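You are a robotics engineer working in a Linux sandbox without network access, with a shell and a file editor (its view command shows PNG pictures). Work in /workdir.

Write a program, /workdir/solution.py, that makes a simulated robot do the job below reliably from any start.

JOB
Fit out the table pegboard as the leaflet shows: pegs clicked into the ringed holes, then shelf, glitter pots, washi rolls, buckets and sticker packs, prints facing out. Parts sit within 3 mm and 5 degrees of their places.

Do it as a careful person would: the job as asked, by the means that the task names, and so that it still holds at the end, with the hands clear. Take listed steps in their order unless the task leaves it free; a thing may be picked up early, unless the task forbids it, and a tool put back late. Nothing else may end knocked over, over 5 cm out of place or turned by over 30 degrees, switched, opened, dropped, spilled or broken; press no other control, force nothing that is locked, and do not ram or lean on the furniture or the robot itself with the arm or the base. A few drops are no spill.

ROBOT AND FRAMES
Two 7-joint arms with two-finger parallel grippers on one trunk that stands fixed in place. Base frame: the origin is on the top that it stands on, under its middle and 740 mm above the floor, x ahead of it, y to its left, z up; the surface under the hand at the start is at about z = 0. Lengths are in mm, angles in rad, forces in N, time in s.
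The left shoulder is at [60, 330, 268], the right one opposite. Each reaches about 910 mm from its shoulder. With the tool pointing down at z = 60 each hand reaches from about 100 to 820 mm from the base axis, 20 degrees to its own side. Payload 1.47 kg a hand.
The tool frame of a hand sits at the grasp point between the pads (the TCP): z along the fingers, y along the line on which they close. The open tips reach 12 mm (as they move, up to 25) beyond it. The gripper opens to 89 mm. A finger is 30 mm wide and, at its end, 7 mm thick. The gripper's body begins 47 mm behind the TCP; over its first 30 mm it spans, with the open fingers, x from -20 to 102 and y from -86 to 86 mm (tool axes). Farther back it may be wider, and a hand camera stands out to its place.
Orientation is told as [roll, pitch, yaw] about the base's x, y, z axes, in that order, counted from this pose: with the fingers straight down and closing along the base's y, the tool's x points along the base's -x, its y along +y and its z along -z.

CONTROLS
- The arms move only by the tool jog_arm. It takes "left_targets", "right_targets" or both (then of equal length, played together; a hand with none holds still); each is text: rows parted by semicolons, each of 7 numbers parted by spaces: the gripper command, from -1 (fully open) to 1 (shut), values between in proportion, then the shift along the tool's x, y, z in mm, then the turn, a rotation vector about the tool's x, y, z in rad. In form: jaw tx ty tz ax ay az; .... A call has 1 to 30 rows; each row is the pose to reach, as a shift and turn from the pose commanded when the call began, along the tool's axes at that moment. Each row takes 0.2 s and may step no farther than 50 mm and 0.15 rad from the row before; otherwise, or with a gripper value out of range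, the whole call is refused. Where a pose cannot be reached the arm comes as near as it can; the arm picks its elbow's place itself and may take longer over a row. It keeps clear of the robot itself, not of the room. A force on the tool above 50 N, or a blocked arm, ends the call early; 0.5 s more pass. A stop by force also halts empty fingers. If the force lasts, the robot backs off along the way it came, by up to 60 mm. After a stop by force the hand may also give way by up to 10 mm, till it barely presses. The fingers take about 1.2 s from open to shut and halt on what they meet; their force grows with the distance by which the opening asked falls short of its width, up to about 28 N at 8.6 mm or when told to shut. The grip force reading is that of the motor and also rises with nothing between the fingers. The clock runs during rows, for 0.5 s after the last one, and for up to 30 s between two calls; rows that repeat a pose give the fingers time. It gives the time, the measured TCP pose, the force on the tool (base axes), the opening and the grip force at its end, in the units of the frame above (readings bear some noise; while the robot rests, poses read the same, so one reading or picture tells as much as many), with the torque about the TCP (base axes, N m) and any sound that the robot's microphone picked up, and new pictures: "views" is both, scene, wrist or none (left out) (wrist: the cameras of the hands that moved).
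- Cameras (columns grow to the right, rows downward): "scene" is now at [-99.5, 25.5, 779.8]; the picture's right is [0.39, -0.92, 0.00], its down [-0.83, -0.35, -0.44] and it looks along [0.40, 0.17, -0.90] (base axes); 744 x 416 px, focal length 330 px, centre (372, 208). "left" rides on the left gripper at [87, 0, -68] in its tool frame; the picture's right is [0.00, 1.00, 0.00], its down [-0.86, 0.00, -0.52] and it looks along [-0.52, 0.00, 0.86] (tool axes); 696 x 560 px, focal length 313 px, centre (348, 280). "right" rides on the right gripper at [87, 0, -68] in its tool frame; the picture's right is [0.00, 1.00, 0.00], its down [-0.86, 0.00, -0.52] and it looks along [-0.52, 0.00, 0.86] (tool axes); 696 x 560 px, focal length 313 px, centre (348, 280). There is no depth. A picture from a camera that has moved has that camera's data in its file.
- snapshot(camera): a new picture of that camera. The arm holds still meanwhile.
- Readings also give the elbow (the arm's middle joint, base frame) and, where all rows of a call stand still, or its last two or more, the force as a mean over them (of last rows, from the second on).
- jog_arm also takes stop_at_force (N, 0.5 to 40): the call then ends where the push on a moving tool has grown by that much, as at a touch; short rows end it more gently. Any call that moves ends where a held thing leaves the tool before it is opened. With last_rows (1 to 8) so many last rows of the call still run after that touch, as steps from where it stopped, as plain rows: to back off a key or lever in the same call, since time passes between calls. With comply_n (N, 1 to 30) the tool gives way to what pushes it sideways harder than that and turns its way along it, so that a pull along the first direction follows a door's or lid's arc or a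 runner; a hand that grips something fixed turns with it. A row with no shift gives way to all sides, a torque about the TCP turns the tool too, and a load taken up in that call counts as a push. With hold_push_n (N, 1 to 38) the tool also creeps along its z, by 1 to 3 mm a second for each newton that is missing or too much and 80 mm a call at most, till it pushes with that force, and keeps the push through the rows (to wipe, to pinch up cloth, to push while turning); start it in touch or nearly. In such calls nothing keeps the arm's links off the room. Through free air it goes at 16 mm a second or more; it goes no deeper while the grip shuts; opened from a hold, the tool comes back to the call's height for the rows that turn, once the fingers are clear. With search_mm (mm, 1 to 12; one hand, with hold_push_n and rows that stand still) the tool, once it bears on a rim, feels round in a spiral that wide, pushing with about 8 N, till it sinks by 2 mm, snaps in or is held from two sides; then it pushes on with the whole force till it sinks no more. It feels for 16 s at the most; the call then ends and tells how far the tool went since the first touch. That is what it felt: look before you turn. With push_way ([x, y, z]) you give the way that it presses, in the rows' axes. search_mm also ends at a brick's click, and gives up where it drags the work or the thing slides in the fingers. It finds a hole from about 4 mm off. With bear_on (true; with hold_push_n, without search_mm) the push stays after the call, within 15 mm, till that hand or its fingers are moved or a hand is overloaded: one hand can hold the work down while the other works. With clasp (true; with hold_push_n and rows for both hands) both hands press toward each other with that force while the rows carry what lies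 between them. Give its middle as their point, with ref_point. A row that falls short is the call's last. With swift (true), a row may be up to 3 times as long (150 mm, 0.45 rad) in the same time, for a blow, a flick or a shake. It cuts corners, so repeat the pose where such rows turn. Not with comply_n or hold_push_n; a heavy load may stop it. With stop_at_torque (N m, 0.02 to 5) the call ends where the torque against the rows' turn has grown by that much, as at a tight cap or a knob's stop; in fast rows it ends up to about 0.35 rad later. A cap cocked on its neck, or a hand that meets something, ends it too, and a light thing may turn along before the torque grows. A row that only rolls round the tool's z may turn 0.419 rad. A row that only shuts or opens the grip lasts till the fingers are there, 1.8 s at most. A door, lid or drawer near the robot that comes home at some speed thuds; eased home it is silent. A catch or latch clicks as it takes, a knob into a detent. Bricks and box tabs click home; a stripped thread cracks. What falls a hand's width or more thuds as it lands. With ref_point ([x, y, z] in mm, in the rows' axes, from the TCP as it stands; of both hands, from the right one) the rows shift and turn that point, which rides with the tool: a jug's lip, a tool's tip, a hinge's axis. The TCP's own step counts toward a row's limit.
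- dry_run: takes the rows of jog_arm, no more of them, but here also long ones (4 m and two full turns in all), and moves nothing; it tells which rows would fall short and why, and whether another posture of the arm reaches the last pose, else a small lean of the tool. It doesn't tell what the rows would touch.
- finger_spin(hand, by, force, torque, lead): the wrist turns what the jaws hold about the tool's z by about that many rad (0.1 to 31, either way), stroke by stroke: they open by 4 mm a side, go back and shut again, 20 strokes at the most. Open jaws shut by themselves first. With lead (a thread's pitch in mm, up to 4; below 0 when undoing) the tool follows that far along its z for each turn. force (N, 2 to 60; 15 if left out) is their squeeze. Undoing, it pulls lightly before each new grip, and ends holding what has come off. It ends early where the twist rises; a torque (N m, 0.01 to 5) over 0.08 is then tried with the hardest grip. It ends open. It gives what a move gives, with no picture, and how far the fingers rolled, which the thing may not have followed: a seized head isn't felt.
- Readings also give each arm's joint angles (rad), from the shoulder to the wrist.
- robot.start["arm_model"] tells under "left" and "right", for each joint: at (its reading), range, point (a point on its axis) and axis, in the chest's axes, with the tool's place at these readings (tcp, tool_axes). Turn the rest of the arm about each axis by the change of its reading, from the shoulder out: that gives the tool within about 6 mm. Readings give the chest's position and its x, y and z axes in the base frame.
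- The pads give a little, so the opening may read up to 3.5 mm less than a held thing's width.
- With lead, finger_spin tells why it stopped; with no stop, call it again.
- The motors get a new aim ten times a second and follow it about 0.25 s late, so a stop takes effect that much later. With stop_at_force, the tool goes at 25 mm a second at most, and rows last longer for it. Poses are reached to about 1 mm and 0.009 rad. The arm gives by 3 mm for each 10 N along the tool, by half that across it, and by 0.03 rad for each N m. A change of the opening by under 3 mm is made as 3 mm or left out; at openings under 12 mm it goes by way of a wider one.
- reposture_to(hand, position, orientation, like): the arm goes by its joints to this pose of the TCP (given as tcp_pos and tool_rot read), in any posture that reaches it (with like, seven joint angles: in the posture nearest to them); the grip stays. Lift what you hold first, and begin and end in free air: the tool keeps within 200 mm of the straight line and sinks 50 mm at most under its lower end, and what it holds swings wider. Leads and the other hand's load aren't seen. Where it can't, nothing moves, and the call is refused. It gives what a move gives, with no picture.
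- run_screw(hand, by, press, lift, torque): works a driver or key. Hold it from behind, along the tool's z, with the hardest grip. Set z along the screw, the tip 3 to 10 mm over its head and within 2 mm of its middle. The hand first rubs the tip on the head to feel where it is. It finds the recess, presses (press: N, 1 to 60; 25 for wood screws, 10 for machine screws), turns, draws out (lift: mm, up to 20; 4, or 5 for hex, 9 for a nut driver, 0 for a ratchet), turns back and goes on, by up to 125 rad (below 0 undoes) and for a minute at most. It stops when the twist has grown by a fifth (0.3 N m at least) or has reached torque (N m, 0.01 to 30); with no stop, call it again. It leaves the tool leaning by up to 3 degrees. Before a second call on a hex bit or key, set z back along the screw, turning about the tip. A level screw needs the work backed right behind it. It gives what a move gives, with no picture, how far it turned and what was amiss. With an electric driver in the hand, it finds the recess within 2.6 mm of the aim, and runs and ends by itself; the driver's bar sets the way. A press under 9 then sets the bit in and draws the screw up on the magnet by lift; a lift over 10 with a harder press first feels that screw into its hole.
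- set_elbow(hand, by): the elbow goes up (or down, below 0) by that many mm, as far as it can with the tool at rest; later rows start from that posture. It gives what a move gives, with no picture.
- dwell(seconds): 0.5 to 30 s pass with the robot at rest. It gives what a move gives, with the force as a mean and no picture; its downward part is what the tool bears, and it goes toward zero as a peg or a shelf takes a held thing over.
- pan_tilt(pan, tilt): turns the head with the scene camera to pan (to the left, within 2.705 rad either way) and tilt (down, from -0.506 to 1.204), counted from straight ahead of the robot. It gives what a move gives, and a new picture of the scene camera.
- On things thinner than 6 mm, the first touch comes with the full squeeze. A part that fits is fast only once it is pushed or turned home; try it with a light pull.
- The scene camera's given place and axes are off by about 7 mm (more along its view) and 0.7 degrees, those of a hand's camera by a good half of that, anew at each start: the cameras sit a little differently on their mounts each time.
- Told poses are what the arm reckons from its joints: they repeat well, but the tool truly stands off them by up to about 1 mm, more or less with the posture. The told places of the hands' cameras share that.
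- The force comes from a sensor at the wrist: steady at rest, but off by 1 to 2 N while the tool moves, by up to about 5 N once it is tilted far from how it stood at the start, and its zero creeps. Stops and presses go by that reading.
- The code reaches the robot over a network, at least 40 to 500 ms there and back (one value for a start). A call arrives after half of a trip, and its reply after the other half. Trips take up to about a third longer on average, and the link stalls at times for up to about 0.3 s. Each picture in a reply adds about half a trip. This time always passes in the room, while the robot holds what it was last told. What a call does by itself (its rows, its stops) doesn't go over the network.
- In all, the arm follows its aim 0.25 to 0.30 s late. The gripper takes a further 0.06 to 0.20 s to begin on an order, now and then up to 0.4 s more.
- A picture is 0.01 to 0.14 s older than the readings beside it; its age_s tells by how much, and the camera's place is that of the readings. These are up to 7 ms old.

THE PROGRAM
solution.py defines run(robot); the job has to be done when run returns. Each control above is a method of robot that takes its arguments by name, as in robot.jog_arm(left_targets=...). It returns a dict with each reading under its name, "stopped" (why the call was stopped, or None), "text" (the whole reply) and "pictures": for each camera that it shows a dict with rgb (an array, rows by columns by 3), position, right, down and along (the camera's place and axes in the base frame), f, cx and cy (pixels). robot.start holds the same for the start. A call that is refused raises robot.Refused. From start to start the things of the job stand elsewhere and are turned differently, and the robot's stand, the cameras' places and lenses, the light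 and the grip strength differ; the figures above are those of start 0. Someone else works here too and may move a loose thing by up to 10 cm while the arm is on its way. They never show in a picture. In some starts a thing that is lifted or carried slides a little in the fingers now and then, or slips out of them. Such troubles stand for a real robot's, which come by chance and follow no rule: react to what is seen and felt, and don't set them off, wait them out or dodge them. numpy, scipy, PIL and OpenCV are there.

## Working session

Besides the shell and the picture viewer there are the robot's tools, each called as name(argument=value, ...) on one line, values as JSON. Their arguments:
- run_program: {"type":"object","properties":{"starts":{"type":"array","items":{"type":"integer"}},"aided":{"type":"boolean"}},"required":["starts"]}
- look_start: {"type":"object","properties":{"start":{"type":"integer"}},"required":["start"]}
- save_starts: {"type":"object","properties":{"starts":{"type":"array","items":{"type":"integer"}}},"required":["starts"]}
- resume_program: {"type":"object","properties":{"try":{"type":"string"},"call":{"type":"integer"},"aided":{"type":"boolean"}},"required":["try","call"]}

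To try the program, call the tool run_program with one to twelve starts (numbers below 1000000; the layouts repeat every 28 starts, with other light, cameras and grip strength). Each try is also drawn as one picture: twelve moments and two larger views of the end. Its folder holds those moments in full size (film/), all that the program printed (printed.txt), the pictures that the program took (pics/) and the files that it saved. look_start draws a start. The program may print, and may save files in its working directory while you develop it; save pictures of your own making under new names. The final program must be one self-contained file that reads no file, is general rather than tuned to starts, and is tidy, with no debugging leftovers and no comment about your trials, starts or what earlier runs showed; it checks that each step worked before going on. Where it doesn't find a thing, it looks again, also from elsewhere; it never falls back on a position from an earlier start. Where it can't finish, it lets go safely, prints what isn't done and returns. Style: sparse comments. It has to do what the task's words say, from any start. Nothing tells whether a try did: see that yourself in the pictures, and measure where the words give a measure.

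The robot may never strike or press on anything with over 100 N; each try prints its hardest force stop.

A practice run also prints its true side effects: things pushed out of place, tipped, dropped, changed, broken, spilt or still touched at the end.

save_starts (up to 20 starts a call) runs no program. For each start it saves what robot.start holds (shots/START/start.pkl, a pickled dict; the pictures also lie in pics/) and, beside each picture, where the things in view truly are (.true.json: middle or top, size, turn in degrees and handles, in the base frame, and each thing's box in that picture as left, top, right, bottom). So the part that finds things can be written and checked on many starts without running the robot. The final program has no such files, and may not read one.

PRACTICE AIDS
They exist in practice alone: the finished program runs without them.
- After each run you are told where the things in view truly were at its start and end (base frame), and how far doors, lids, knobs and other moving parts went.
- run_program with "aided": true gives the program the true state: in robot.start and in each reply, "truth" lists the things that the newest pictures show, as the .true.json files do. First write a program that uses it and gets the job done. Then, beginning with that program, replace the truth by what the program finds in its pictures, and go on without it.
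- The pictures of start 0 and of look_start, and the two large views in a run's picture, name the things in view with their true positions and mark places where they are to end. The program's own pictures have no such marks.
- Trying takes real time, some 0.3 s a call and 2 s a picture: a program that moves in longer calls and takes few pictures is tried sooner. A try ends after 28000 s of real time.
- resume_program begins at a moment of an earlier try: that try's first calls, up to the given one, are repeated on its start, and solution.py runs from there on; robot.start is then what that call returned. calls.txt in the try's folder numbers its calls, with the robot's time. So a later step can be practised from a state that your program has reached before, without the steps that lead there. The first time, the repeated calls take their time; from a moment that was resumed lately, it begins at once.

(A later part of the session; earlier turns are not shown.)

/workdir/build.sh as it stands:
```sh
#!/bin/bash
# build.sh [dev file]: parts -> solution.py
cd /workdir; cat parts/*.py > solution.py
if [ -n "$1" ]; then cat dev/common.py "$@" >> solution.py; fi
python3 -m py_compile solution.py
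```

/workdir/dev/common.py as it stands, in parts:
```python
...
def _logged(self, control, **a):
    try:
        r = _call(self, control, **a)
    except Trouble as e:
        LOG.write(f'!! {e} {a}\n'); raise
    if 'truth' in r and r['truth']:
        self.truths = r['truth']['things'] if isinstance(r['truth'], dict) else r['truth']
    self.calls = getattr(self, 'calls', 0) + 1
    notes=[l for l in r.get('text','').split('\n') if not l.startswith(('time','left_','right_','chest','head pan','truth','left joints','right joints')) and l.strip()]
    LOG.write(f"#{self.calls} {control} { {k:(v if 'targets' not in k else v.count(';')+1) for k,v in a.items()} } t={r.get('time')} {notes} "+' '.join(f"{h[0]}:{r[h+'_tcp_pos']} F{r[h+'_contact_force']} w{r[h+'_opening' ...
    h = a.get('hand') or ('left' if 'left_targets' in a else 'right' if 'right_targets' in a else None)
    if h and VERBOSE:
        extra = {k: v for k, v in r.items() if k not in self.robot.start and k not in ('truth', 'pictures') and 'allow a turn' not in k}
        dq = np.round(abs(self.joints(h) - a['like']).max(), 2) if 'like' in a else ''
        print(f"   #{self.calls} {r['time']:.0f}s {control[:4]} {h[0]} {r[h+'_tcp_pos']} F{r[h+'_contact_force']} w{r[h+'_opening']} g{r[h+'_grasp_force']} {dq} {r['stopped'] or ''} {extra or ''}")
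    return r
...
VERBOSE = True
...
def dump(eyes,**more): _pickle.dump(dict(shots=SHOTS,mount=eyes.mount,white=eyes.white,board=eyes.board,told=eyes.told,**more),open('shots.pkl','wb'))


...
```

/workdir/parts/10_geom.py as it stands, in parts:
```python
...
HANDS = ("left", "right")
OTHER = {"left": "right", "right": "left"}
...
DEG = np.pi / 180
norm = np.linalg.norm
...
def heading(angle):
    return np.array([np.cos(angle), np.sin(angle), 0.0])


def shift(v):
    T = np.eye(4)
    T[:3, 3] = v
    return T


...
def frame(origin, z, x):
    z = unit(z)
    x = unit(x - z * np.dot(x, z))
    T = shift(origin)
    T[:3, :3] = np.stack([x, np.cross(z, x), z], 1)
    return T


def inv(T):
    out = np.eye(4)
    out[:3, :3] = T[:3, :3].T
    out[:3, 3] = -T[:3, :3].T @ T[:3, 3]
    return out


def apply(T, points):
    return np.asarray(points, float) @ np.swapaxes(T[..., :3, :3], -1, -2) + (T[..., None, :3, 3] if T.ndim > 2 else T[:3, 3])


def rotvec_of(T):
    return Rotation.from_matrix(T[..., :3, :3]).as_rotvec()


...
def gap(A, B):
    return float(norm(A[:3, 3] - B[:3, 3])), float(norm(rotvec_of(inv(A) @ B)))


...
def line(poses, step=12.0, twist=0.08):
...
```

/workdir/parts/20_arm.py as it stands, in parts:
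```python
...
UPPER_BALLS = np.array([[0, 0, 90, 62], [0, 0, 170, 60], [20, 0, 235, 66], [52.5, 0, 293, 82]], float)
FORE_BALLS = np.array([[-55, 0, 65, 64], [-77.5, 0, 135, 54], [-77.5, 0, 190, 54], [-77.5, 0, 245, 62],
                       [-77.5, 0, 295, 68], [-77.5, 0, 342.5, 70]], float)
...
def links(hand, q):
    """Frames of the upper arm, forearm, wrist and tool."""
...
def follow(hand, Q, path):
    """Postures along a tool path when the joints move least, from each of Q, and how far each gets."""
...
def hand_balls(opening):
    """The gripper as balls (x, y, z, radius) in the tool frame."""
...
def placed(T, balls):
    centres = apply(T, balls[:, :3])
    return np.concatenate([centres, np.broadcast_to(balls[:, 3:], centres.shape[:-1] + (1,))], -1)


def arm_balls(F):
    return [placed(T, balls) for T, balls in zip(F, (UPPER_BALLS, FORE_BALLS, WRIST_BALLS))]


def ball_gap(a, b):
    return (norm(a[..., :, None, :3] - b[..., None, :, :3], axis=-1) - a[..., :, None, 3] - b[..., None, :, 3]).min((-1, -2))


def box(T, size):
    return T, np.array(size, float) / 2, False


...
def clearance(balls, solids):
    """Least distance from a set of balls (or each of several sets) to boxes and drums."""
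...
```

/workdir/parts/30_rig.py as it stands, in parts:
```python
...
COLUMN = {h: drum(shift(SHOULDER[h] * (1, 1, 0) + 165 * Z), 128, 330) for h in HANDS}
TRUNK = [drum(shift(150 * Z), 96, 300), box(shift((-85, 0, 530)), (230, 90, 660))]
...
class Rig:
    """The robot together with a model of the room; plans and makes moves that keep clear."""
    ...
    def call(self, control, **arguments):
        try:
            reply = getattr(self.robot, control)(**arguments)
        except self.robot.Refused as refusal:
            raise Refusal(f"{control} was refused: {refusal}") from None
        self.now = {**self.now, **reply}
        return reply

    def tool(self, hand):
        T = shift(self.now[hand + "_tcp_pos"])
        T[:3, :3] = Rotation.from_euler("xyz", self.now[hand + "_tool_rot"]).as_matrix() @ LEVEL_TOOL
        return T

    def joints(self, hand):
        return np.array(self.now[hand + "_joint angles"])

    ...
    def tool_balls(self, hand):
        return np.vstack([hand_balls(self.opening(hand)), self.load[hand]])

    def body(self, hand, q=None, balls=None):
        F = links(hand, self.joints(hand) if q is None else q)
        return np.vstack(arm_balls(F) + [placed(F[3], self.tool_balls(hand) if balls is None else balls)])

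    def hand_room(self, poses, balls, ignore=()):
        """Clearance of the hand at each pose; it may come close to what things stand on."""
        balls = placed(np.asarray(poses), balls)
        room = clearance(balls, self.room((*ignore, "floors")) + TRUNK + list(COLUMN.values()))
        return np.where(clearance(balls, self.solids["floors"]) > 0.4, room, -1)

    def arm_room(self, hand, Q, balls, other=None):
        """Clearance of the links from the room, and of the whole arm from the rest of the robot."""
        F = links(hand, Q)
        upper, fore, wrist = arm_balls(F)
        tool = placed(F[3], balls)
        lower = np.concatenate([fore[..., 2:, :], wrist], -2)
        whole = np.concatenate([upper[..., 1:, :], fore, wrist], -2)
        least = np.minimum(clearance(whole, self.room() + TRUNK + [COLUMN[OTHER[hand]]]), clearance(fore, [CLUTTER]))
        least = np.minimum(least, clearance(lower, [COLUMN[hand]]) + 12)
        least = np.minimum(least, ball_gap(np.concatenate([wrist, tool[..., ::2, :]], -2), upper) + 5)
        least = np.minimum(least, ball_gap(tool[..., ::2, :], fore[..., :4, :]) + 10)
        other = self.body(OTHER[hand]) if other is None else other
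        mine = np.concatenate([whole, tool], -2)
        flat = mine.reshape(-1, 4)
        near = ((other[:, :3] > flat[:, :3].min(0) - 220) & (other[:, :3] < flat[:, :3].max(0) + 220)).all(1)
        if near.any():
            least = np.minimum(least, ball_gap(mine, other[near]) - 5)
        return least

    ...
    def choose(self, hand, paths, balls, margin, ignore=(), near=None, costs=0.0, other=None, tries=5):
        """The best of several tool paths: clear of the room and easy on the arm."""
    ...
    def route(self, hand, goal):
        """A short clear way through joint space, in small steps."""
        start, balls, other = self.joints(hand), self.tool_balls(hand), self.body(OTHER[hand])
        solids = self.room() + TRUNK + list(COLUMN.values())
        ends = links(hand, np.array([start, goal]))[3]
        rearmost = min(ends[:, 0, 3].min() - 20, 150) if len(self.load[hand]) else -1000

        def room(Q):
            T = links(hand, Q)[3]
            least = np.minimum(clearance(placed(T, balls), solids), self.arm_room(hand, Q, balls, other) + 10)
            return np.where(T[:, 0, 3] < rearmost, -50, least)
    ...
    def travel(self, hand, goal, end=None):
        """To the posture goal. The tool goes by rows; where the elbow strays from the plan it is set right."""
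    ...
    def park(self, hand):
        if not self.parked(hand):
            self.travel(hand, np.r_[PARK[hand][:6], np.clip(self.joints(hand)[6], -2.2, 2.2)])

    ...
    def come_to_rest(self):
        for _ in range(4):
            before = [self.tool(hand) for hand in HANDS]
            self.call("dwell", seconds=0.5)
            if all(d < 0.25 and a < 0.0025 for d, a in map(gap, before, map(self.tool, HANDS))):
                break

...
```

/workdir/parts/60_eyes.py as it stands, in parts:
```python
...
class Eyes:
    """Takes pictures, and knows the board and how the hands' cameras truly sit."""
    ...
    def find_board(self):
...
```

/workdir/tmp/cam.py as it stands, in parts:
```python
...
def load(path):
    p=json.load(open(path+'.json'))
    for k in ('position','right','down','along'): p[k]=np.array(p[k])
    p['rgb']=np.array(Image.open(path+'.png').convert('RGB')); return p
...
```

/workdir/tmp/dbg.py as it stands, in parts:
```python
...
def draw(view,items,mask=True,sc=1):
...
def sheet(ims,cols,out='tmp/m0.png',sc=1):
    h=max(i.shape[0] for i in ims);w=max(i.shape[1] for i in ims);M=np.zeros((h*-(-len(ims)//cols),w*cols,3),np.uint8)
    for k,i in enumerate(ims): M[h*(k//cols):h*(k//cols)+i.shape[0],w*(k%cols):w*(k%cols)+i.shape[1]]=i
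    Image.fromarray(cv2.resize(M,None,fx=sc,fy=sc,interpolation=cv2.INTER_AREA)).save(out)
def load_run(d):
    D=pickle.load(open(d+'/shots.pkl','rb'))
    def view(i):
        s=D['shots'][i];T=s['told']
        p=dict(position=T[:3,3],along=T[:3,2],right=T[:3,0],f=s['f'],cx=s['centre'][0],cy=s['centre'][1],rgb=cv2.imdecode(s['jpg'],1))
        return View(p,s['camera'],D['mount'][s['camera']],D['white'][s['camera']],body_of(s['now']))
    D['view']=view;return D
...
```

run_program(starts=[19], aided=true)

```text
start 19: the program ran to its end; ended at 98 s after 49 calls; force stops 0; side effects: none; picture: runs/015_start19/film.png
truly, at the start (base frame, mm): pot shelf middle [143.0, 607.0, 15.0], turned 56.0 degrees; gold glitter pot middle [401.0, 583.0, 28.0], turned 43.0 degrees; pink glitter pot middle [288.0, 576.0, 28.0], turned -17.0 degrees; blue glitter pot middle [347.0, 557.0, 28.0], turned 93.0 degrees; black dotted washi roll middle [62.0, 140.0, 8.0], turned 99.0 degrees; pink dotted washi roll middle [209.0, 166.0, 14.0], turned -99.0 degrees; teal dotted washi roll middle [92.0, 210.0, 8.0], turned 86.0 degrees; teal mini bucket middle [329.0, 38.0, 54.0], turned 165.0 degrees; red mini bucket middle [279.0, 219.0, 54.0], turned -72.0 degrees; star sticker pack middle [401.0, 75.0, 53.0], turned -90.0 degrees; dot sticker pack middle [401.0, 185.0, 53.0], turned -90.0 degrees; beech peg middle [302.0, 720.0, 49.0], turned 93.0 degrees; beech peg middle [304.0, 675.0, 49.0], turned 93.0 degrees; beech peg middle [307.0, 630.0, 49.0], turned 93.0 degrees; beech peg middle [347.0, 722.0, 49.0], turned 93.0 degrees; beech peg middle [349.0, 678.0, 49.0], turned 93.0 degrees
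truly, at the end (base frame, mm): pot shelf middle [143.0, 607.0, 15.0], turned 56.0 degrees; gold glitter pot middle [401.0, 583.0, 28.0], turned 43.0 degrees; pink glitter pot middle [288.0, 576.0, 28.0], turned -17.0 degrees; blue glitter pot middle [347.0, 557.0, 28.0], turned 93.0 degrees; black dotted washi roll middle [62.0, 140.0, 8.0], turned 99.0 degrees; pink dotted washi roll middle [209.0, 166.0, 14.0], turned -99.0 degrees; teal dotted washi roll middle [92.0, 210.0, 8.0], turned 86.0 degrees; teal mini bucket middle [329.0, 38.0, 54.0], turned 165.0 degrees; red mini bucket middle [279.0, 219.0, 54.0], turned -72.0 degrees; star sticker pack middle [401.0, 75.0, 53.0], turned -90.0 degrees; dot sticker pack middle [401.0, 185.0, 53.0], turned -90.0 degrees; beech peg middle [302.0, 720.0, 49.0], turned 93.0 degrees; beech peg middle [304.0, 675.0, 49.0], turned 93.0 degrees; beech peg middle [307.0, 630.0, 49.0], turned 93.0 degrees; beech peg middle [347.0, 722.0, 49.0], turned 93.0 degrees; beech peg middle [349.0, 678.0, 49.0], turned 93.0 degrees
   !! the right arm did not get through (None) [50.03  1.04] call 12
   !! the right arm did not get through (None) [8.6  0.35] call 22
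right 3 1 31.4 43.1
left 6 3 87.8 97.8
[526.28 379.99  99.93] [-0.02 -0.02  0.15] [0.88, 0.89, 0.84, 0.87, 0.91, 0.86]
```

```bash
cd /workdir && sed -n 10,27p runs/015_start19/log.txt | cut -c1-420
```

```text
#10 snapshot {'camera': 'right'} t=None ['taken'] 
#11 jog_arm {'right_targets': 24} t=22.9 ['right hand out of reach, approached as far as the arm can: row 15 (row 15: the arm would meet the other arm; short by 5.0 mm and 0.14 rad)'] r:[397.0, 229.8, 299.2] F[1.1, 1.1, -0.5] w88.8 q[1.442, 0.41, -0.173, 1.606, -1.1, 1.103, -0.049]
#12 jog_arm {'right_targets': 9} t=23.8 ['right hand out of reach, approached as far as the arm can: row 1 (row 1: the arm would meet the other arm; short by 6.0 mm and 0.122 rad)'] r:[397.0, 229.9, 299.0] F[1.1, 1.1, -0.3] w88.8 q[1.442, 0.412, -0.173, 1.604, -1.098, 1.103, -0.049]
#13 jog_arm {'right_targets': 13} t=27.1 [] r:[377.4, 249.3, 295.6] F[1.2, 0.8, -0.4] w88.8 q[1.456, 0.34, -0.213, 1.693, -1.044, 0.881, 1.3]
#14 reposture_to {'hand': 'right', 'position': [377.61788952920733, 249.66611171551472, 295.4312180075524], 'orientation': [0.481499114944415, 0.8574027941404831, -2.338234204856941], 'like': [1.0362218660890379, 0.3504237295310309, 0.2926541270748005, 1.6790451085864795, -1.2047601609886092, 0.9979718134610827, 1.3567355932191714]} t=28.5 [] r:[377.6, 249.8, 295.9] F[1.1, 1.4, -0.4] w88.8 q[1.042, 0.351, 0.286, 1.67
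#15 jog_arm {'right_targets': 6} t=30.3 [] r:[370.5, 254.1, 302.5] F[1.4, 1.3, -0.3] w88.8 q[1.044, 0.321, 0.276, 1.702, -1.189, 0.941, 1.698]
#16 dwell {'seconds': 0.5} t=31.4 [] 
#17 snapshot {'camera': 'right'} t=None ['taken'] 
#18 jog_arm {'right_targets': 14} t=35.5 [] r:[271.1, 161.3, 266.3] F[0.7, -0.5, -0.3] w88.8 q[1.038, 0.33, 0.326, 1.529, -0.419, 1.484, 2.218]
#19 dwell {'seconds': 0.5} t=36.6 [] 
#20 snapshot {'camera': 'right'} t=None ['taken'] 
#21 jog_arm {'right_targets': 26} t=42.3 ['right hand out of reach, approached as far as the arm can: row 23 (row 23: the arm would meet the other arm; short by 3.0 mm and 0.105 rad)'] r:[208.3, 144.3, 251.7] F[0.2, -0.2, -0.1] w88.8 q[0.684, 0.321, 0.681, 1.611, -0.157, 1.496, -0.33]
#22 jog_arm {'right_targets': 4} t=43.1 ['right hand out of reach, approached as far as the arm can: row 1 (row 1: the arm would meet the other arm; short by 3.0 mm and 0.122 rad)'] r:[208.3, 144.4, 251.8] F[0.1, -0.2, 0.2] w88.8 q[0.684, 0.321, 0.679, 1.611, -0.157, 1.496, -0.328]
#23 jog_arm {'right_targets': 30} t=49.8 [] r:[347.0, -664.4, 424.3] F[0.0, -0.2, -0.8] w88.8 q[-0.466, -0.07, -0.353, 1.545, -0.059, 1.674, -0.302]
#24 jog_arm {'right_targets': 3} t=51.0 [] r:[292.9, -695.8, 436.3] F[0.0, 0.0, -0.4] w88.8 q[-0.529, -0.103, -0.421, 1.545, -0.068, 1.686, -0.281]
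#25 jog_arm {'right_targets': 2} t=52.0 [] r:[289.5, -696.8, 433.3] F[0.2, 0.1, 0.3] w88.8 q[-0.532, -0.11, -0.422, 1.56, -0.072, 1.676, -0.279]
#26 reposture_to {'hand': 'right', 'position': [289.4638592784905, -696.8812092340432, 433.4543322059749], 'orientation': [0.024949446574245915, -0.003311432432981487, 2.463202623184203], 'like': [-1.0795555555555554, -0.09766666666666662, 0.07544444444444454, 1.5567777777777778, -0.017444444444444457, 1.6773333333333333, -0.328]} t=53.4 [] r:[289.9, -696.6, 433.2] F[0.3, -0.1, 0.1] w88.8 q[-1.031, -0.099, 0.033, 1.5
#27 jog_arm {'right_targets': 7} t=55.5 [] r:[171.2, -733.6, 457.5] F[0.3, 0.0, -0.1] w88.8 q[-1.141, -0.148, -0.138, 1.543, -0.024, 1.707, -0.311]
```

```bash
cd /workdir && cat > tmp/t.py <<'E'
from dbg import *
L=np.array([-1.227, -0.148, -0.065, 1.548, -0.009, 1.702, 2.21])
Fl=links('left',L); ul,fl,wl=arm_balls(Fl)
for q in ([1.442, 0.41, -0.173, 1.606, -1.1, 1.103, -0.049],[0.684, 0.321, 0.681, 1.611, -0.157, 1.496, -0.33],[0.65,0.38,0.85,1.82,-1.35,1.74,-2.0],[1.37,0.62,-0.1,1.3,-1.03,1.24,2.75],[0.86,0.59,0.57,1.53,-1.33,1.37,-0.18],[0.85,0.28,0.47,1.62,-0.09,1.48,-0.39],[1.36,0.39,-0.12,1.7,-1.09,0.99,-0.31],[1.16,0.28,0.11,1.59,-0.02,1.47,-0.43]):
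    F=links('right',q);u,f,w=arm_balls(F);t=placed(F[3],hand_balls(89))
    print('wrist',F[2][:3,3],'tcp',F[3][:3,3],'cam',apply(F[3],[92,0,-78]),'col',[round(float(clearance(b,[COLUMN['left']]))) for b in (f,w,t)],'upper',[round(float(ball_gap(b,ul))) for b in (f,w,t)])
E
python3 tmp/t.py; grep -h "would meet\|out of reach" runs/*/printed.txt | cut -c1-200 | sort | uniq -c | head
```

```text
wrist [192.34 159.04 440.61] tcp [396.77 230.12 299.74] cam [316.31 318.71 314.76] col [118, 80, 200] upper [74, 40, 131]
wrist [216.28 120.58 508.93] tcp [207.88 144.77 251.96] cam [200.21 249.53 311.25] col [200, 132, 77] upper [119, 96, 83]
wrist [157.17 124.69 432.62] tcp [377.88 102.79 300.35] cam [265.09  62.39 286.38] col [200, 76, 200] upper [80, 58, 155]
wrist [207.05 211.39 432.65] tcp [416.79 261.41 290.54] cam [368.76 190.84 375.75] col [92, 74, 200] upper [52, 46, 140]
wrist [218.12 177.52 404.01] tcp [411.18 221.75 238.31] cam [329.04 310.04 240.83] col [102, 66, 200] upper [83, 57, 154]
wrist [214.23 118.95 509.63] tcp [209.98 144.29 252.68] cam [201.9  248.52 312.84] col [200, 135, 79] upper [119, 99, 85]
wrist [210.25 142.11 417.48] tcp [398.5  222.04 259.81] cam [303.31 296.01 263.52] col [127, 83, 200] upper [99, 63, 147]
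wrist [211.49 126.76 508.84] tcp [216.49 152.75 251.97] cam [209.15 256.79 312.55] col [200, 132, 81] upper [111, 97, 88]
```

```bash
cd /workdir && cat > dev/e6.py <<'E'
def run(robot):
    global VERBOSE; VERBOSE=False
    rig=Rig(robot); eyes=Eyes(rig)
    eyes.find_board()
    rig.solids['unknown']=[box(shift((400,0,0)),(500,3000,210))]
    R=np.random.default_rng(int(abs(eyes.board[1,3]))); out=[]
    def rows(base,ps): return ";".join(" ".join(f"{v:.4f}" for v in (-1,*(inv(base)@T)[:3,3],*rotvec_of(inv(base)@T))) for T in ps)
    def probe(hand,centre,azs,tag,n,zs=(20,300),far=330,tilt=70):
        k=0
        for _ in range(n*30):
            az=R.uniform(*azs)*DEG; d=heading(az)
            t=R.uniform(0,tilt)*DEG; z=-Z*np.cos(t)-heading(az+R.normal(0,1.0))*np.sin(t)
            T=frame(centre+d*far+Z*R.uniform(*zs),z,heading(R.uniform(0,6.28)))
            base=rig.tool(hand)
            if gap(base,T)[1]>2.8: continue
            ps=list(line([base,T],1000,0.8)[1:]); m=len(ps); ps+=[shift(-d*11*i)@T for i in range(1,27)]
            full=line([base]+ps[:m],15,0.06); tr,ok=follow(hand,rig.joints(hand)[None],np.vstack([full,ps[m:]]))
            tr,ok=tr[0,len(full)-1:],ok[0,len(full)-1:]
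            if not ok[8]: continue
            r=rig.call('dry_run',**{hand+'_targets':rows(base,ps)})
            out.append(dict(tag=tag,hand=hand,m=m,track=tr,ok=ok,text=r['text'],other=rig.joints(OTHER[hand]),ps=ps)); k+=1
            if k==n: break
    def go(hand,p,z=-Z,x=X):
        m=rig.choose(hand,[[frame(p,z,x)]],rig.tool_balls(hand),10); rig.travel(hand,m.first,m.path[0]); rig.come_to_rest()
    rig.park('left'); go('right',(330,-30,250))
    probe('right',np.array([60,330,0.]),(-100,-20),'other',110)
    probe('right',np.array([60,-330,0.]),(0,100),'own',70,(10,120),380,50)
    probe('right',np.array([0,0,0.]),(-70,60),'trunk',50,(10,200),330,40)
    go('left',(330,100,260))  if rig.park('right') is None else 0
    go('right',(330,-280,260),Y,Z)
    probe('right',np.array([330,100,0.]),(-130,-50),'hand',70,(200,300),290,110)
    _pickle.dump(out,open('probe.pkl','wb'))
E
./build.sh dev/e6.py
```

```text
(no output)
```

run_program(starts=[0], aided=true)

```text
start 0: the program crashed; ended at 14 s after 5 calls; force stops 0; side effects: none; picture: runs/016_start0/film.png
truly, at the start (base frame, mm): pot shelf middle [266.0, 529.0, 15.0], turned -96.0 degrees; gold glitter pot middle [403.0, 341.0, 28.0], turned -8.0 degrees; pink glitter pot middle [329.0, 371.0, 28.0], turned 72.0 degrees; blue glitter pot middle [390.0, 299.0, 28.0], turned -10.0 degrees; black dotted washi roll middle [64.0, -211.0, 8.0], turned 40.0 degrees; pink dotted washi roll middle [248.0, -98.0, 14.0], turned 157.0 degrees; teal dotted washi roll middle [140.0, -7.0, 8.0], turned 154.0 degrees; teal mini bucket middle [349.0, -174.0, 54.0], turned 39.0 degrees; red mini bucket middle [370.0, -44.0, 54.0], turned 90.0 degrees; star sticker pack middle [445.0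, -195.0, 53.0], turned -90.0 degrees; dot sticker pack middle [445.0, -85.0, 53.0], turned -90.0 degrees; beech peg middle [377.0, 497.0, 49.0], turned 82.0 degrees; beech peg middle [371.0, 452.0, 49.0], turned 82.0 degrees; beech peg middle [365.0, 408.0, 49.0], turned 82.0 degrees; beech peg middle [421.0, 491.0, 49.0], turned 82.0 degrees; beech peg middle [416.0, 446.0, 49.0], turned 82.0 degrees
truly, at the end (base frame, mm): pot shelf middle [266.0, 529.0, 15.0], turned -96.0 degrees; gold glitter pot middle [403.0, 341.0, 28.0], turned -8.0 degrees; pink glitter pot middle [329.0, 371.0, 28.0], turned 72.0 degrees; blue glitter pot middle [390.0, 299.0, 28.0], turned -10.0 degrees; black dotted washi roll middle [64.0, -211.0, 8.0], turned 40.0 degrees; pink dotted washi roll middle [248.0, -98.0, 14.0], turned 157.0 degrees; teal dotted washi roll middle [140.0, -7.0, 8.0], turned 154.0 degrees; teal mini bucket middle [349.0, -174.0, 54.0], turned 39.0 degrees; red mini bucket middle [370.0, -44.0, 54.0], turned 90.0 degrees; star sticker pack middle [445.0, -195.0, 53.0], turned -90.0 degrees; dot sticker pack middle [445.0, -85.0, 53.0], turned -90.0 degrees; beech peg middle [377.0, 497.0, 49.0], turned 82.0 degrees; beech peg middle [371.0, 452.0, 49.0], turned 82.0 degrees; beech peg middle [365.0, 408.0, 49.0], turned 82.0 degrees; beech peg middle [421.0, 491.0, 49.0], turned 82.0 degrees; beech peg middle [416.0, 446.0, 49.0], turned 82.0 degrees
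Traceback (most recent call last):
  File "solution.py", line 1218, in run
    probe('right',np.array([60,330,0.]),(-100,-20),'other',110)
    ~~~~~^^^^^^^^^^^^^^^^^^^^^^^^^^^^^^^^^^^^^^^^^^^^^^^^^^^^^^
  File "solution.py", line 1212, in probe
    r=rig.call('dry_run',**{hand+'_targets':rows(base,ps)})
  File "solution.py", line 1165, in _logged
    LOG.write(f"#{self.calls} {control} { {k:(v if 'targets' not in k else v.count(';')+1) for k,v in a.items()} } t={r.get('time')} {notes} "+' '.join(f"{h[0]}:{r[h+'_tcp_pos']} F{r[h+'_contact_force']} w{r[h+'_opening']} q{r[h+'_joint angles']}" for h in HANDS if h==a.get('hand') or h+'_targets' in a)+'\n'); LOG.flush()
                                                                                                                                               ~~~~~~~~^^^^^^^^^^^^^^^^^^^^^^^^^^^^^^^^^^^^^^^^^^^^^^^^^^^^^^^^^^^^^^^^^^^^^^^^^^^^^^^^^^^^^^^^^^^^^^^^^^^^^^^^^^^^^^^^^^^^^^^^^^^^^^^^^^^^^^^^^^^^^^^^^^^^^^^^^
  File "solution.py", line 1165, in <genexpr>
    LOG.write(f"#{self.calls} {control} { {k:(v if 'targets' not in k else v.count(';')+1) for k,v in a.items()} } t={r.get('time')} {notes} "+' '.join(f"{h[0]}:{r[h+'_tcp_pos']} F{r[h+'_contact_force']} w{r[h+'_opening']} q{r[h+'_joint angles']}" for h in HANDS if h==a.get('hand') or h+'_targets' in a)+'\n'); LOG.flush()
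                                                                                                                                                                  ~^^^^^^^^^^^^^^
KeyError: 'right_tcp_pos'
```

```bash
cd /workdir && python3 - <<'E'
import pickle,re,collections
P=pickle.load(open('runs/016_start0/probe.pkl','rb'))
for p in P[:3]+P[115:117]+P[-2:]: print(p['tag'],p['m'],p['text'][:600])
print(collections.Counter((p['tag'],tuple(re.findall(r'row \d+: ([^;]*);',p['text'])[:1])) for p in P))
E
```

```text
Traceback (most recent call last):
  File "<stdin>", line 2, in <module>
FileNotFoundError: [Errno 2] No such file or directory: 'runs/016_start0/probe.pkl'
```

```bash
cd /workdir && python3 - <<'E'
s=open('dev/common.py').read()
s=s.replace("for h in HANDS if h==a.get('hand') or h+'_targets' in a)","for h in HANDS if 'time' in r and (h==a.get('hand') or h+'_targets' in a))")
s=s.replace("    if h and VERBOSE:","    if h and VERBOSE and 'time' in r:")
open('dev/common.py','w').write(s)
E
./build.sh dev/e6.py
```

```text
(no output)
```

run_program(starts=[0], aided=true)

```text
start 0: the program ran to its end; ended at 129 s after 320 calls; force stops 0; side effects: none; picture: runs/017_start0/film.png
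truly, at the start (base frame, mm): pot shelf middle [266.0, 529.0, 15.0], turned -96.0 degrees; gold glitter pot middle [403.0, 341.0, 28.0], turned -8.0 degrees; pink glitter pot middle [329.0, 371.0, 28.0], turned 72.0 degrees; blue glitter pot middle [390.0, 299.0, 28.0], turned -10.0 degrees; black dotted washi roll middle [64.0, -211.0, 8.0], turned 40.0 degrees; pink dotted washi roll middle [248.0, -98.0, 14.0], turned 157.0 degrees; teal dotted washi roll middle [140.0, -7.0, 8.0], turned 154.0 degrees; teal mini bucket middle [349.0, -174.0, 54.0], turned 39.0 degrees; red mini bucket middle [370.0, -44.0, 54.0], turned 90.0 degrees; star sticker pack middle [445.0, -195.0, 53.0], turned -90.0 degrees; dot sticker pack middle [445.0, -85.0, 53.0], turned -90.0 degrees; beech peg middle [377.0, 497.0, 49.0], turned 82.0 degrees; beech peg middle [371.0, 452.0, 49.0], turned 82.0 degrees; beech peg middle [365.0, 408.0, 49.0], turned 82.0 degrees; beech peg middle [421.0, 491.0, 49.0], turned 82.0 degrees; beech peg middle [416.0, 446.0, 49.0], turned 82.0 degrees
truly, at the end (base frame, mm): pot shelf middle [266.0, 529.0, 15.0], turned -96.0 degrees; gold glitter pot middle [403.0, 341.0, 28.0], turned -8.0 degrees; pink glitter pot middle [329.0, 371.0, 28.0], turned 72.0 degrees; blue glitter pot middle [390.0, 299.0, 28.0], turned -10.0 degrees; black dotted washi roll middle [64.0, -211.0, 8.0], turned 40.0 degrees; pink dotted washi roll middle [248.0, -98.0, 14.0], turned 157.0 degrees; teal dotted washi roll middle [140.0, -7.0, 8.0], turned 154.0 degrees; teal mini bucket middle [349.0, -174.0, 54.0], turned 39.0 degrees; red mini bucket middle [370.0, -44.0, 54.0], turned 90.0 degrees; star sticker pack middle [445.0, -195.0, 53.0], turned -90.0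 degrees; dot sticker pack middle [445.0, -85.0, 53.0], turned -90.0 degrees; beech peg middle [377.0, 497.0, 49.0], turned 82.0 degrees; beech peg middle [371.0, 452.0, 49.0], turned 82.0 degrees; beech peg middle [365.0, 408.0, 49.0], turned 82.0 degrees; beech peg middle [421.0, 491.0, 49.0], turned 82.0 degrees; beech peg middle [416.0, 446.0, 49.0], turned 82.0 degrees
```

```bash
cd /workdir && python3 - <<'E'
import pickle,re,collections
P=pickle.load(open('runs/017_start0/probe.pkl','rb'))
for p in P[:3]+P[115:117]+P[-2:]: print(p['tag'],p['m'],p['text'][:600])
print(collections.Counter((p['tag'],tuple(re.findall(r'row \d+: ([^;]*);',p['text'])[:1])) for p in P))
E
```

```text
other 3 right hand would fall short: row 24, 25, 26, 27, 28, 29 (row 24: the arm would meet the robot's body; short by 12.0 mm and 0.0 rad; no clear posture reaches the last pose from here)
other 3 right hand would fall short: row 18, 19, 20, 21, 22, 23, 24, 25, 26, 27, 28, 29 (row 18: the arm would meet the other arm; short by 12.0 mm and 0.0 rad; no clear posture reaches the last pose from here)
other 3 right hand would fall short: row 3, 4, 5, 6, 7, 8, 9, 15, 16, 17, 18, 19, 20, 21, 22, 23, 24, 25, 26, 27, 28, 29 (row 3: the arm would meet the robot's body; short by 20.0 mm and 0.122 rad; no clear posture reaches the last pose from here)
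own 1 every row is in reach
own 3 right hand would fall short: row 27, 28, 29 (row 27: the arm would meet the robot's body; short by 10.0 mm and 0.0 rad; no clear posture reaches the last pose from here)
hand 3 right hand would fall short: row 23, 24, 25, 26, 27, 28, 29 (row 23: the arm would meet the other arm; short by 6.0 mm and 0.0 rad; no clear posture reaches the last pose from here; it does with the tool turned by [0.052, 0.524, 0.035] rad about the base axes)
hand 3 every row is in reach
Counter({('other', ('the arm would meet the other arm',)): 79, ('own', ("the arm would meet the robot's body",)): 59, ('hand', ()): 48, ('other', ("the arm would meet the robot's body",)): 29, ('trunk', ("the arm would meet the robot's body",)): 28, ('hand', ('the arm would meet the other arm',)): 20, ('trunk', ()): 14, ('trunk', ('the arm would meet the other arm',)): 8, ('own', ()): 5, ('own', ('joint 4 at its end (1 is at the shoulder)',)): 4, ('own', ('joint 2, 4 at its end (1 is at the shoulder)',)): 2, ('other', ('the arm is stretched',)): 1, ('other', ('joint 1 at its end (1 is at the shoulder)',)): 1, ('hand', ("the arm would meet the robot's body",)): 1, ('hand', ('the arm is stretched',)): 1})
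```

```bash
cd /workdir && cat > tmp/t.py <<'E'
from dbg import *
import re
P=pickle.load(open('runs/017_start0/probe.pkl','rb'))
def feats(q,o):
    F=links('right',q);u,f,w=arm_balls(F);hb=hand_balls(89);t=placed(F[3],hb)
    fing=t[hb[:,2]>-70][:-0 or None]; cam=t[-3:]; body=t[:-3][hb[:-3,2]<=-70]
    Fl=links('left',o); ul,fl,wl=arm_balls(Fl); tl=placed(Fl[3],hb)
    me=(f[2:],w,body,cam,fing)
    return dict(ocol=[clearance(b,[COLUMN['left']]) for b in me],oup=[ball_gap(b,ul) for b in me],own=[clearance(b,[COLUMN['right']]) for b in me],
      tr0=[clearance(b,TRUNK[:1]) for b in me],mast=[clearance(b,TRUNK[1:]) for b in me],ow=[ball_gap(b,np.vstack([wl,fl])) for b in me],ot=[ball_gap(b,tl) for b in me],ownup=[999]+[ball_gap(b,u) for b in me[1:]]),F
rows=[]
for p in P:
    m=re.search(r'\(row (\d+): ([^;]*);',p['text'])
    if not m or 'meet' not in m[2]: continue
    i=int(m[1])-p['m']
    if i<2 or not p['ok'][i]: continue
    d,F=feats(p['track'][i],p['other'])
    keys=['ocol','oup','ow','ot'] if 'other' in m[2] else ['own','tr0','mast','ownup','ocol']
    b=sorted((round(float(v)),k,'fwbcg'[j]) for k in keys for j,v in enumerate(d[k]))[:3]
    rows.append((p['tag'],m[2][-5:],b[0][1],b[0][2],b[0][0],b[1:],F[3][:3,3].round()))
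import collections
G=collections.defaultdict(list)
for r in rows: G[r[:4]].append(r[4])
for k in sorted(G): print(k,sorted(G[k]))
# smallest gaps that passed
M=collections.defaultdict(list)
for p in P:
    m=re.search(r'\(row (\d+): ([^;]*);',p['text']); i=(int(m[1])-p['m']-1) if m else 26
    i=min(i,int(p['ok'].sum())-1)
    if i<1: continue
    d,F=feats(p['track'][i],p['other'])
    for k in d:
        for j,v in enumerate(d[k]): M[k,'fwbcg'[j]].append(round(float(v)))
for k in sorted(M): 
    if min(M[k])<90: print('passed',k,sorted(M[k])[:8])
E
python3 tmp/t.py
```

```text
('hand', ' body', 'mast', 'f') [-81]
('hand', 'r arm', 'ot', 'b') [-52, -51, -50, -49, -43, -42, -42, -42, -39, -37, -34, -33, -32, -27, -20, -18]
('hand', 'r arm', 'ot', 'g') [-41, -36]
('hand', 'r arm', 'ow', 'f') [-39]
('hand', 'r arm', 'ow', 'w') [-23]
('other', ' body', 'mast', 'f') [-25, -14, -6, -5]
('other', ' body', 'ocol', 'c') [-1, 2]
('other', ' body', 'ocol', 'g') [-13, -10, -8, -6, -6, -2, -1, 1, 1, 3, 6, 10]
('other', 'r arm', 'ocol', 'b') [3, 12, 17, 21, 27, 51, 56, 57, 59]
('other', 'r arm', 'ocol', 'c') [2, 14, 29, 36, 37, 50, 56, 56, 58, 65, 70]
('other', 'r arm', 'ocol', 'g') [-6, -5, 0, 1, 10, 12, 13, 13, 15, 19, 21, 29, 30, 32, 35, 35, 36, 42, 44, 50, 51, 54, 56, 57, 58, 60, 60, 61, 64, 64, 67, 72, 72]
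('other', 'r arm', 'ocol', 'w') [15]
('other', 'r arm', 'oup', 'b') [41, 44, 56]
('other', 'r arm', 'oup', 'c') [8, 35, 38, 40, 47, 51]
('other', 'r arm', 'oup', 'f') [59]
('other', 'r arm', 'oup', 'g') [5, 29, 50, 60, 61, 61]
('other', 'r arm', 'oup', 'w') [-19, -2]
('own', ' body', 'mast', 'f') [-95, -86]
('own', ' body', 'own', 'g') [-5, 3, 6, 16]
('own', ' body', 'tr0', 'f') [-79]
('own', ' body', 'tr0', 'g') [-34, -18]
('trunk', ' body', 'mast', 'c') [-61]
('trunk', ' body', 'mast', 'g') [-53]
('trunk', ' body', 'tr0', 'b') [-41]
('trunk', ' body', 'tr0', 'f') [-40, -38]
('trunk', ' body', 'tr0', 'g') [-55, -54, -45, -43, -40, -39, -38, -38, -31, -26, -26, -22, -21, -20, -18, -14, -12, -7, 1]
('trunk', ' body', 'tr0', 'w') [-35]
('trunk', 'r arm', 'ocol', 'c') [65]
('trunk', 'r arm', 'ocol', 'g') [34]
('trunk', 'r arm', 'ocol', 'w') [60]
passed ('mast', 'b') [-45, -42, -40, -33, -33, -27, -21, -19]
passed ('mast', 'c') [-51, -33, -24, 0, 13, 31, 33, 42]
passed ('mast', 'f') [-95, -94, -86, -73, -63, -59, -57, -47]
passed ('mast', 'g') [-46, -45, -44, -26, -26, -23, -22, -19]
passed ('mast', 'w') [-58, -40, -27, -23, -20, -20, -16, -16]
passed ('ocol', 'b') [-1, 13, 15, 22, 24, 25, 27, 28]
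passed ('ocol', 'c') [6, 9, 10, 13, 13, 25, 34, 39]
passed ('ocol', 'f') [49, 63, 65, 68, 69, 73, 79, 79]
passed ('ocol', 'g') [-2, 1, 3, 3, 5, 5, 5, 6]
passed ('ocol', 'w') [23, 23, 26, 30, 44, 49, 51, 51]
passed ('ot', 'b') [-53, -51, -49, -47, -47, -46, -45, -45]
passed ('ot', 'c') [-43, -43, -40, -31, -29, -28, -27, -26]
passed ('ot', 'f') [0, 5, 10, 12, 13, 15, 24, 25]
passed ('ot', 'g') [-39, -38, -37, -34, -34, -32, -32, -32]
passed ('ot', 'w') [-38, -32, -27, -26, -24, -24, -22, -22]
passed ('oup', 'b') [24, 46, 52, 54, 55, 56, 57, 59]
passed ('oup', 'c') [18, 45, 46, 49, 50, 55, 58, 62]
passed ('oup', 'f') [34, 66, 68, 69, 70, 75, 78, 78]
passed ('oup', 'g') [16, 39, 49, 54, 54, 55, 56, 61]
passed ('oup', 'w') [-9, 9, 32, 35, 46, 50, 66, 68]
passed ('ow', 'b') [-34, -25, -23, -22, -20, -19, -18, -17]
passed ('ow', 'c') [-30, -19, -17, -9, -6, -1, 2, 5]
passed ('ow', 'f') [-35, -31, -12, -5, -4, -2, -2, -1]
passed ('ow', 'g') [-14, -9, -7, -6, -3, -2, -1, 5]
passed ('ow', 'w') [-22, -22, -22, -20, -19, -17, -13, -13]
passed ('own', 'b') [47, 49, 50, 50, 55, 55, 58, 59]
passed ('own', 'c') [13, 27, 27, 47, 69, 86, 89, 96]
passed ('own', 'f') [46, 46, 47, 48, 48, 49, 49, 50]
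passed ('own', 'g') [6, 7, 12, 14, 14, 17, 20, 22]
passed ('tr0', 'b') [-59, -58, -50, -49, -47, -43, -34, -33]
passed ('tr0', 'c') [-58, -33, -9, -1, 7, 25, 38, 40]
passed ('tr0', 'f') [-80, -60, -37, -33, -32, -28, -24, -21]
passed ('tr0', 'g') [-56, -53, -47, -47, -35, -34, -34, -32]
passed ('tr0', 'w') [-70, -36, -28, -26, -26, -25, -25, -21]
```

```bash
cd /workdir && cat > tmp/t.py <<'E'
from dbg import *
import re
P=pickle.load(open('runs/017_start0/probe.pkl','rb'))
def seg(p,a,b):
    t=np.clip((p-a)@(b-a)/((b-a)@(b-a)),0,1); return norm(p-a-t[:,None]*(b-a),axis=1)
out=[]
for p in P:
    m=re.search(r'\(row (\d+): ([^;]*);',p['text'])
    if not m or 'other' not in m[2] or p['tag']=='hand': continue
    i=int(m[1])-p['m']
    if i<2 or not p['ok'][i]: continue
    F=links('right',p['track'][i]);u,f,w=arm_balls(F);hb=hand_balls(89);t=placed(F[3],hb)
    Fl=links('left',p['other']); S,E=Fl[0][:3,3],Fl[1][:3,3]
    d=lambda b,a,c:(seg(b[:,:3],a,c)-b[:,3]).min()
    ax=np.array([[*apply(F[3],[0,0,z]),0] for z in np.arange(-246,1,6.)])
    out.append((F[3][2,3],d(t[:-3],S,E),d(t[-3:],S,E),d(w,S,E),d(f,S,E),d(ax,S,E),d(ax[:12],S,E),d(t,S*(1,1,0),S),F[3][2,2]*100))
out=np.array(sorted(out)); print('z hand cam wrist fore axis axis-wrist col tz');print(out.round().astype(int))
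E
python3 tmp/t.py
```

```text
z hand cam wrist fore axis axis-wrist col tz
[[  29  137  235  124  117  175  175   67  -92]
 [  51  105  199   80  133  131  131   81 -100]
 [  55  121  148  109  135  161  161   76  -99]
 [  56  121  208  114  135  165  165   74  -98]
 [  56  138  219  134  120  184  184   65  -89]
 [  71  116  183  119  130  167  168   59  -82]
 [  73  155  251  124  133  176  176  135  -88]
 [  82  121  213  117  150  166  166  100  -99]
 [  82  126  151  118  126  170  170   99 -100]
 [  89  106  190  108  137  155  159   76  -89]
 [ 100  128  160  125  138  176  177   99 -100]
 [ 102  127  224  148  167  185  201   98  -91]
 [ 119   82  164   76  132  128  128   64 -100]
 [ 126  117  217  152  170  174  207   77  -83]
 [ 132  142  114  199  219  182  256   96  -67]
 [ 138  125  226  141  152  185  190  123  -99]
 [ 145  168   97  185  217  206  239   93  -53]
 [ 150  102  203  152  184  150  208   64  -77]
 [ 151  116  152  201  234  169  259   85  -60]
 [ 152   87  197  109  167  151  158   85 -100]
 [ 154  103  208  178  219  173  233   83  -83]
 [ 156   90  195  118  158  152  171   81  -73]
 [ 159  187  130  210  219  231  262  129  -94]
 [ 164  170  101  177  222  211  228  100  -94]
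 [ 167  103  142  170  192  173  224   94  -89]
 [ 169   91  202  127  187  152  178   91  -97]
 [ 171   71  147   66  113  118  118   59  -96]
 [ 173  151  120  199  234  199  255  114  -64]
 [ 175   78  108  135  204  146  189   77  -89]
 [ 175  119  210  145  211  170  196  118  -95]
 [ 178  130   67  134  185  172  184   66 -100]
 [ 180  157  101  182  202  201  235  101  -84]
 [ 183  124  229  194  222  176  249  106  -85]
 [ 185   75  185  180  216  129  238   58  -64]
 [ 188  122  233  241  269  173  300  114  -59]
 [ 190  175  129  209  226  217  262  129  -89]
 [ 196  122  222  177  204  206  227  122  -99]
 [ 204  125  231  238  270  177  296  120  -65]
 [ 206  163  121  191  239  207  243  123  -97]
 [ 206  169  134  158  203  209  209  134  -45]
 [ 206  117  222  161  211  156  214  120  -92]
 [ 210  127  249  236  249  175  294  124  -62]
 [ 211  154   80  164  207  192  218   78  -47]
 [ 212  122  231  142  187  185  192  125  -95]
 [ 214  122  219  152  198  163  204  120  -96]
 [ 215  121  224  159  192  200  209  122  -99]
 [ 216   87  198  157  211  132  211   79  -87]
 [ 216  193  121  187  215  232  238  123 -100]
 [ 220  192  123  214  256  224  267  125  -71]
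 [ 223  114  221  186  213  129  243  108  -75]
 [ 234   93  211  183  229  126  241   93  -59]
 [ 235  137  206  224  240  190  279  136  -84]
 [ 248  123  227  152  193  166  203  135  -98]
 [ 253  117  143  161  181  177  212  125  -98]
 [ 257  136  242  232  254  187  288  136  -78]
 [ 260  121  125  213  265  154  269  121  -77]
 [ 263  116  117  211  276  143  269  116  -73]
 [ 271  128  246  194  218  165  248  128  -88]
 [ 271  130  234  179  204  187  230  136  -98]
 [ 272   82  142  142  214  143  194   90  -97]
 [ 274  128  249  248  273  165  307  129  -58]
 [ 276  114   85  120  173  165  171  114 -100]
 [ 279  128  218  173  197  209  224  148 -100]
 [ 280  129  178  140  138  192  192  144  -96]
 [ 284  126  223  165  188  209  216  148 -100]
 [ 290  126  223  258  283  166  317  132  -44]
 [ 291  189  115  191  243  221  241  144  -92]
 [ 291  125  231  204  252  177  258  129  -91]
 [ 293  148  106  204  290  177  260  148  -73]
 [ 294  129  126  215  272  144  274  128  -48]
 [ 295  130  112  212  268  144  270  131  -73]
 [ 296  116  210  143  213  155  194  119  -96]
 [ 297  117  175  208  247  166  264  125  -79]
 [ 297  116  227  145  210  166  195  149  -96]
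 [ 297  101  209  171  231  122  227  115  -69]]
```

```bash
cd /workdir && python3 - <<'E'
s=open('parts/20_arm.py').read()
s=s.replace('''FORE_BALLS =''','''KEEP_OUT = np.array([[52.5 * f, 0, 293 * f, 124] for f in np.linspace(0, 1, 6)])
FORE_BALLS =''',1)
open('parts/20_arm.py','w').write(s)
s=open('parts/30_rig.py').read()
s=s.replace('''    def hand_room(''','''    def barred(self, hand, q=None, balls=None):
        """The room that an arm denies the other: the controller keeps a wide berth of the upper arm."""
        q = self.joints(hand) if q is None else q
        return np.vstack([self.body(hand, q, balls), placed(links(hand, q)[0], KEEP_OUT)])

    def hand_room(''')
s=s.replace("other = self.body(OTHER[hand]) if other is None","other = self.barred(OTHER[hand]) if other is None")
s=s.replace("self.tool_balls(hand), self.body(OTHER[hand])","self.tool_balls(hand), self.barred(OTHER[hand])")
s=s.replace("flat[:, :3].min(0) - 220) & (other[:, :3] < flat[:, :3].max(0) + 220)","flat[:, :3].min(0) - 240) & (other[:, :3] < flat[:, :3].max(0) + 240)")
open('parts/30_rig.py','w').write(s)
E
./build.sh; cat > tmp/t.py <<'E'
from dbg import *
D=load_run('runs/013_start4'); print([(s['camera'],s['tag']) for s in D['shots']])
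sheet([draw(D['view'](i),[]) for i,s in enumerate(D['shots']) if s['tag']=='table'],2)
E
python3 tmp/t.py
```

```text
[('scene', ''), ('right', 'board'), ('right', 'board'), ('right', 'board'), ('right', 'table'), ('right', 'table'), ('left', 'board'), ('left', 'board'), ('left', 'board'), ('left', 'table'), ('left', 'table')]
```

View /workdir/tmp/m0.png

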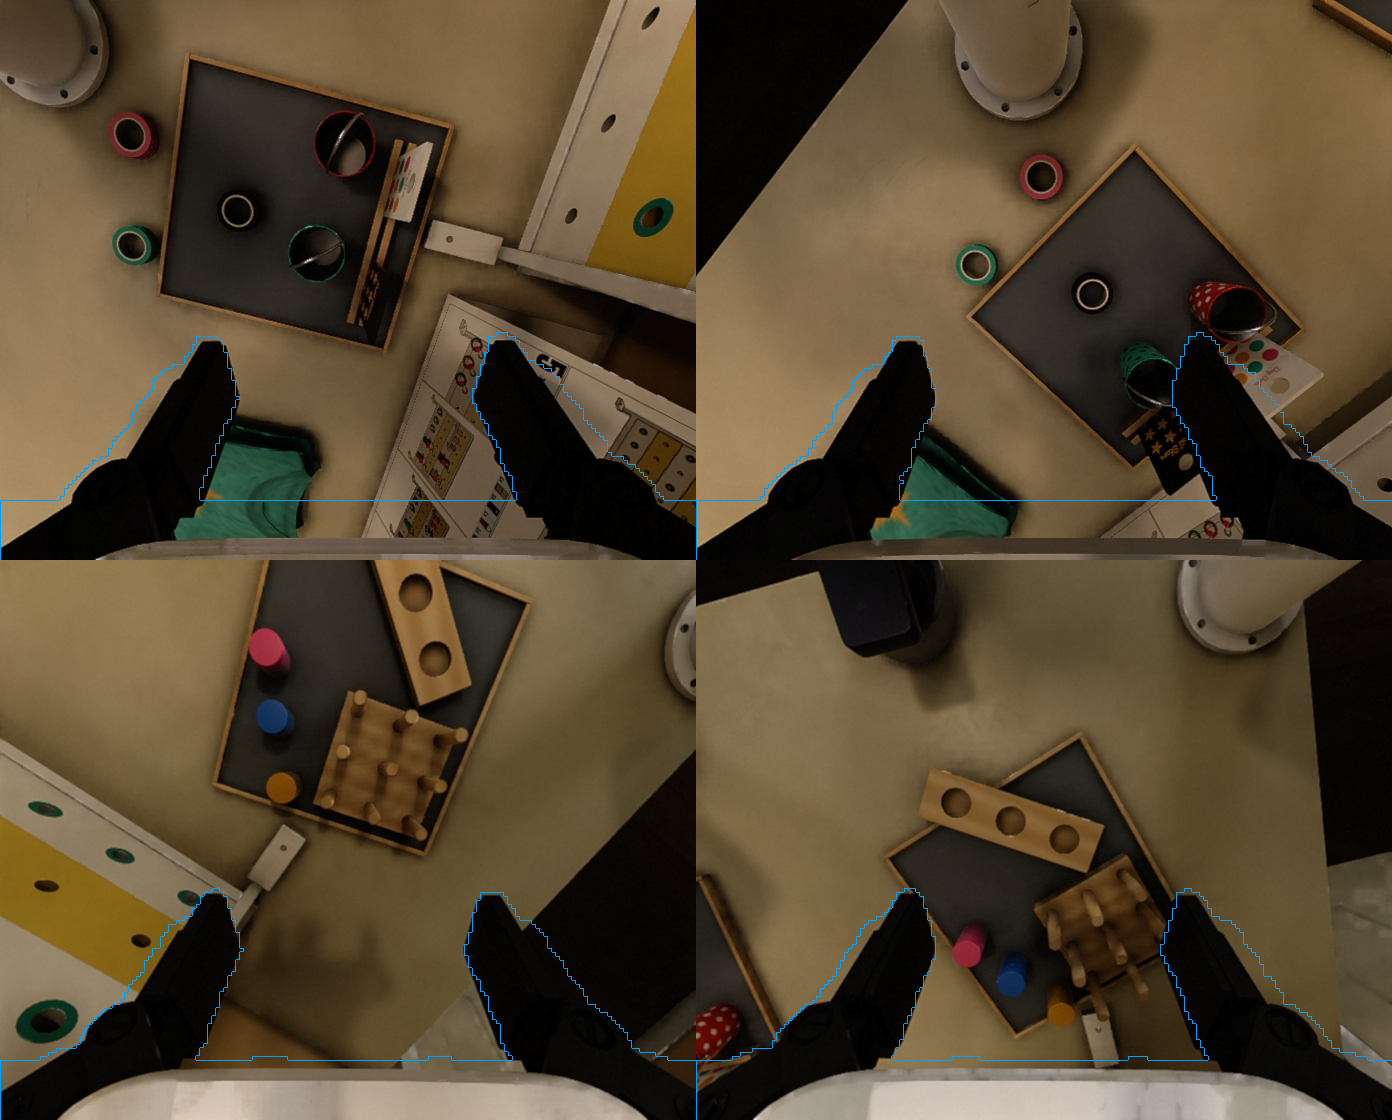

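```bash
cd /workdir && python3 tmp/crop.py tmp/m1.png 1.3 tmp/m0.png 270 110 460 350 4 tmp/m0.png 1100 260 1340 470 4 2>&1 | tail -1; cat tmp/crop.py | head -20
```

```text
import sys,numpy as np,cv2
from PIL import Image
# crop.py out gain  file x0 y0 x1 y1 scale [file ...]
out,gain=sys.argv[1],float(sys.argv[2]); a=sys.argv[3:]; ims=[]
while a:
    f,x0,y0,x1,y1,s=a[0],*map(int,a[1:6]); a=a[6:]
    im=np.array(Image.open(f).convert('RGB'))[y0:y1,x0:x1]
    im=cv2.resize(im,None,fx=s,fy=s,interpolation=cv2.INTER_CUBIC); im=(255*(im/255.)**(1/gain)).astype(np.uint8)
    st=10 if s>=4 else 20
    for x in range(-(-x0//st)*st,x1,st):
        cv2.line(im,((x-x0)*s,0),((x-x0)*s,6),(0,255,0)); 
        if x%(2*st)==0: cv2.putText(im,str(x),((x-x0)*s-10,16),0,.35,(0,255,0))
    for y in range(-(-y0//st)*st,y1,st):
        cv2.line(im,(0,(y-y0)*s),(6,(y-y0)*s),(0,255,0))
        if y%(2*st)==0: cv2.putText(im,str(y),(8,(y-y0)*s+4),0,.35,(0,255,0))
    ims.append(im)
W=1800;rows=[[]]
for im in ims:
    if sum(i.shape[1] for i in rows[-1])+im.shape[1]>W and rows[-1]: rows.append([])
    rows[-1].append(im)
```

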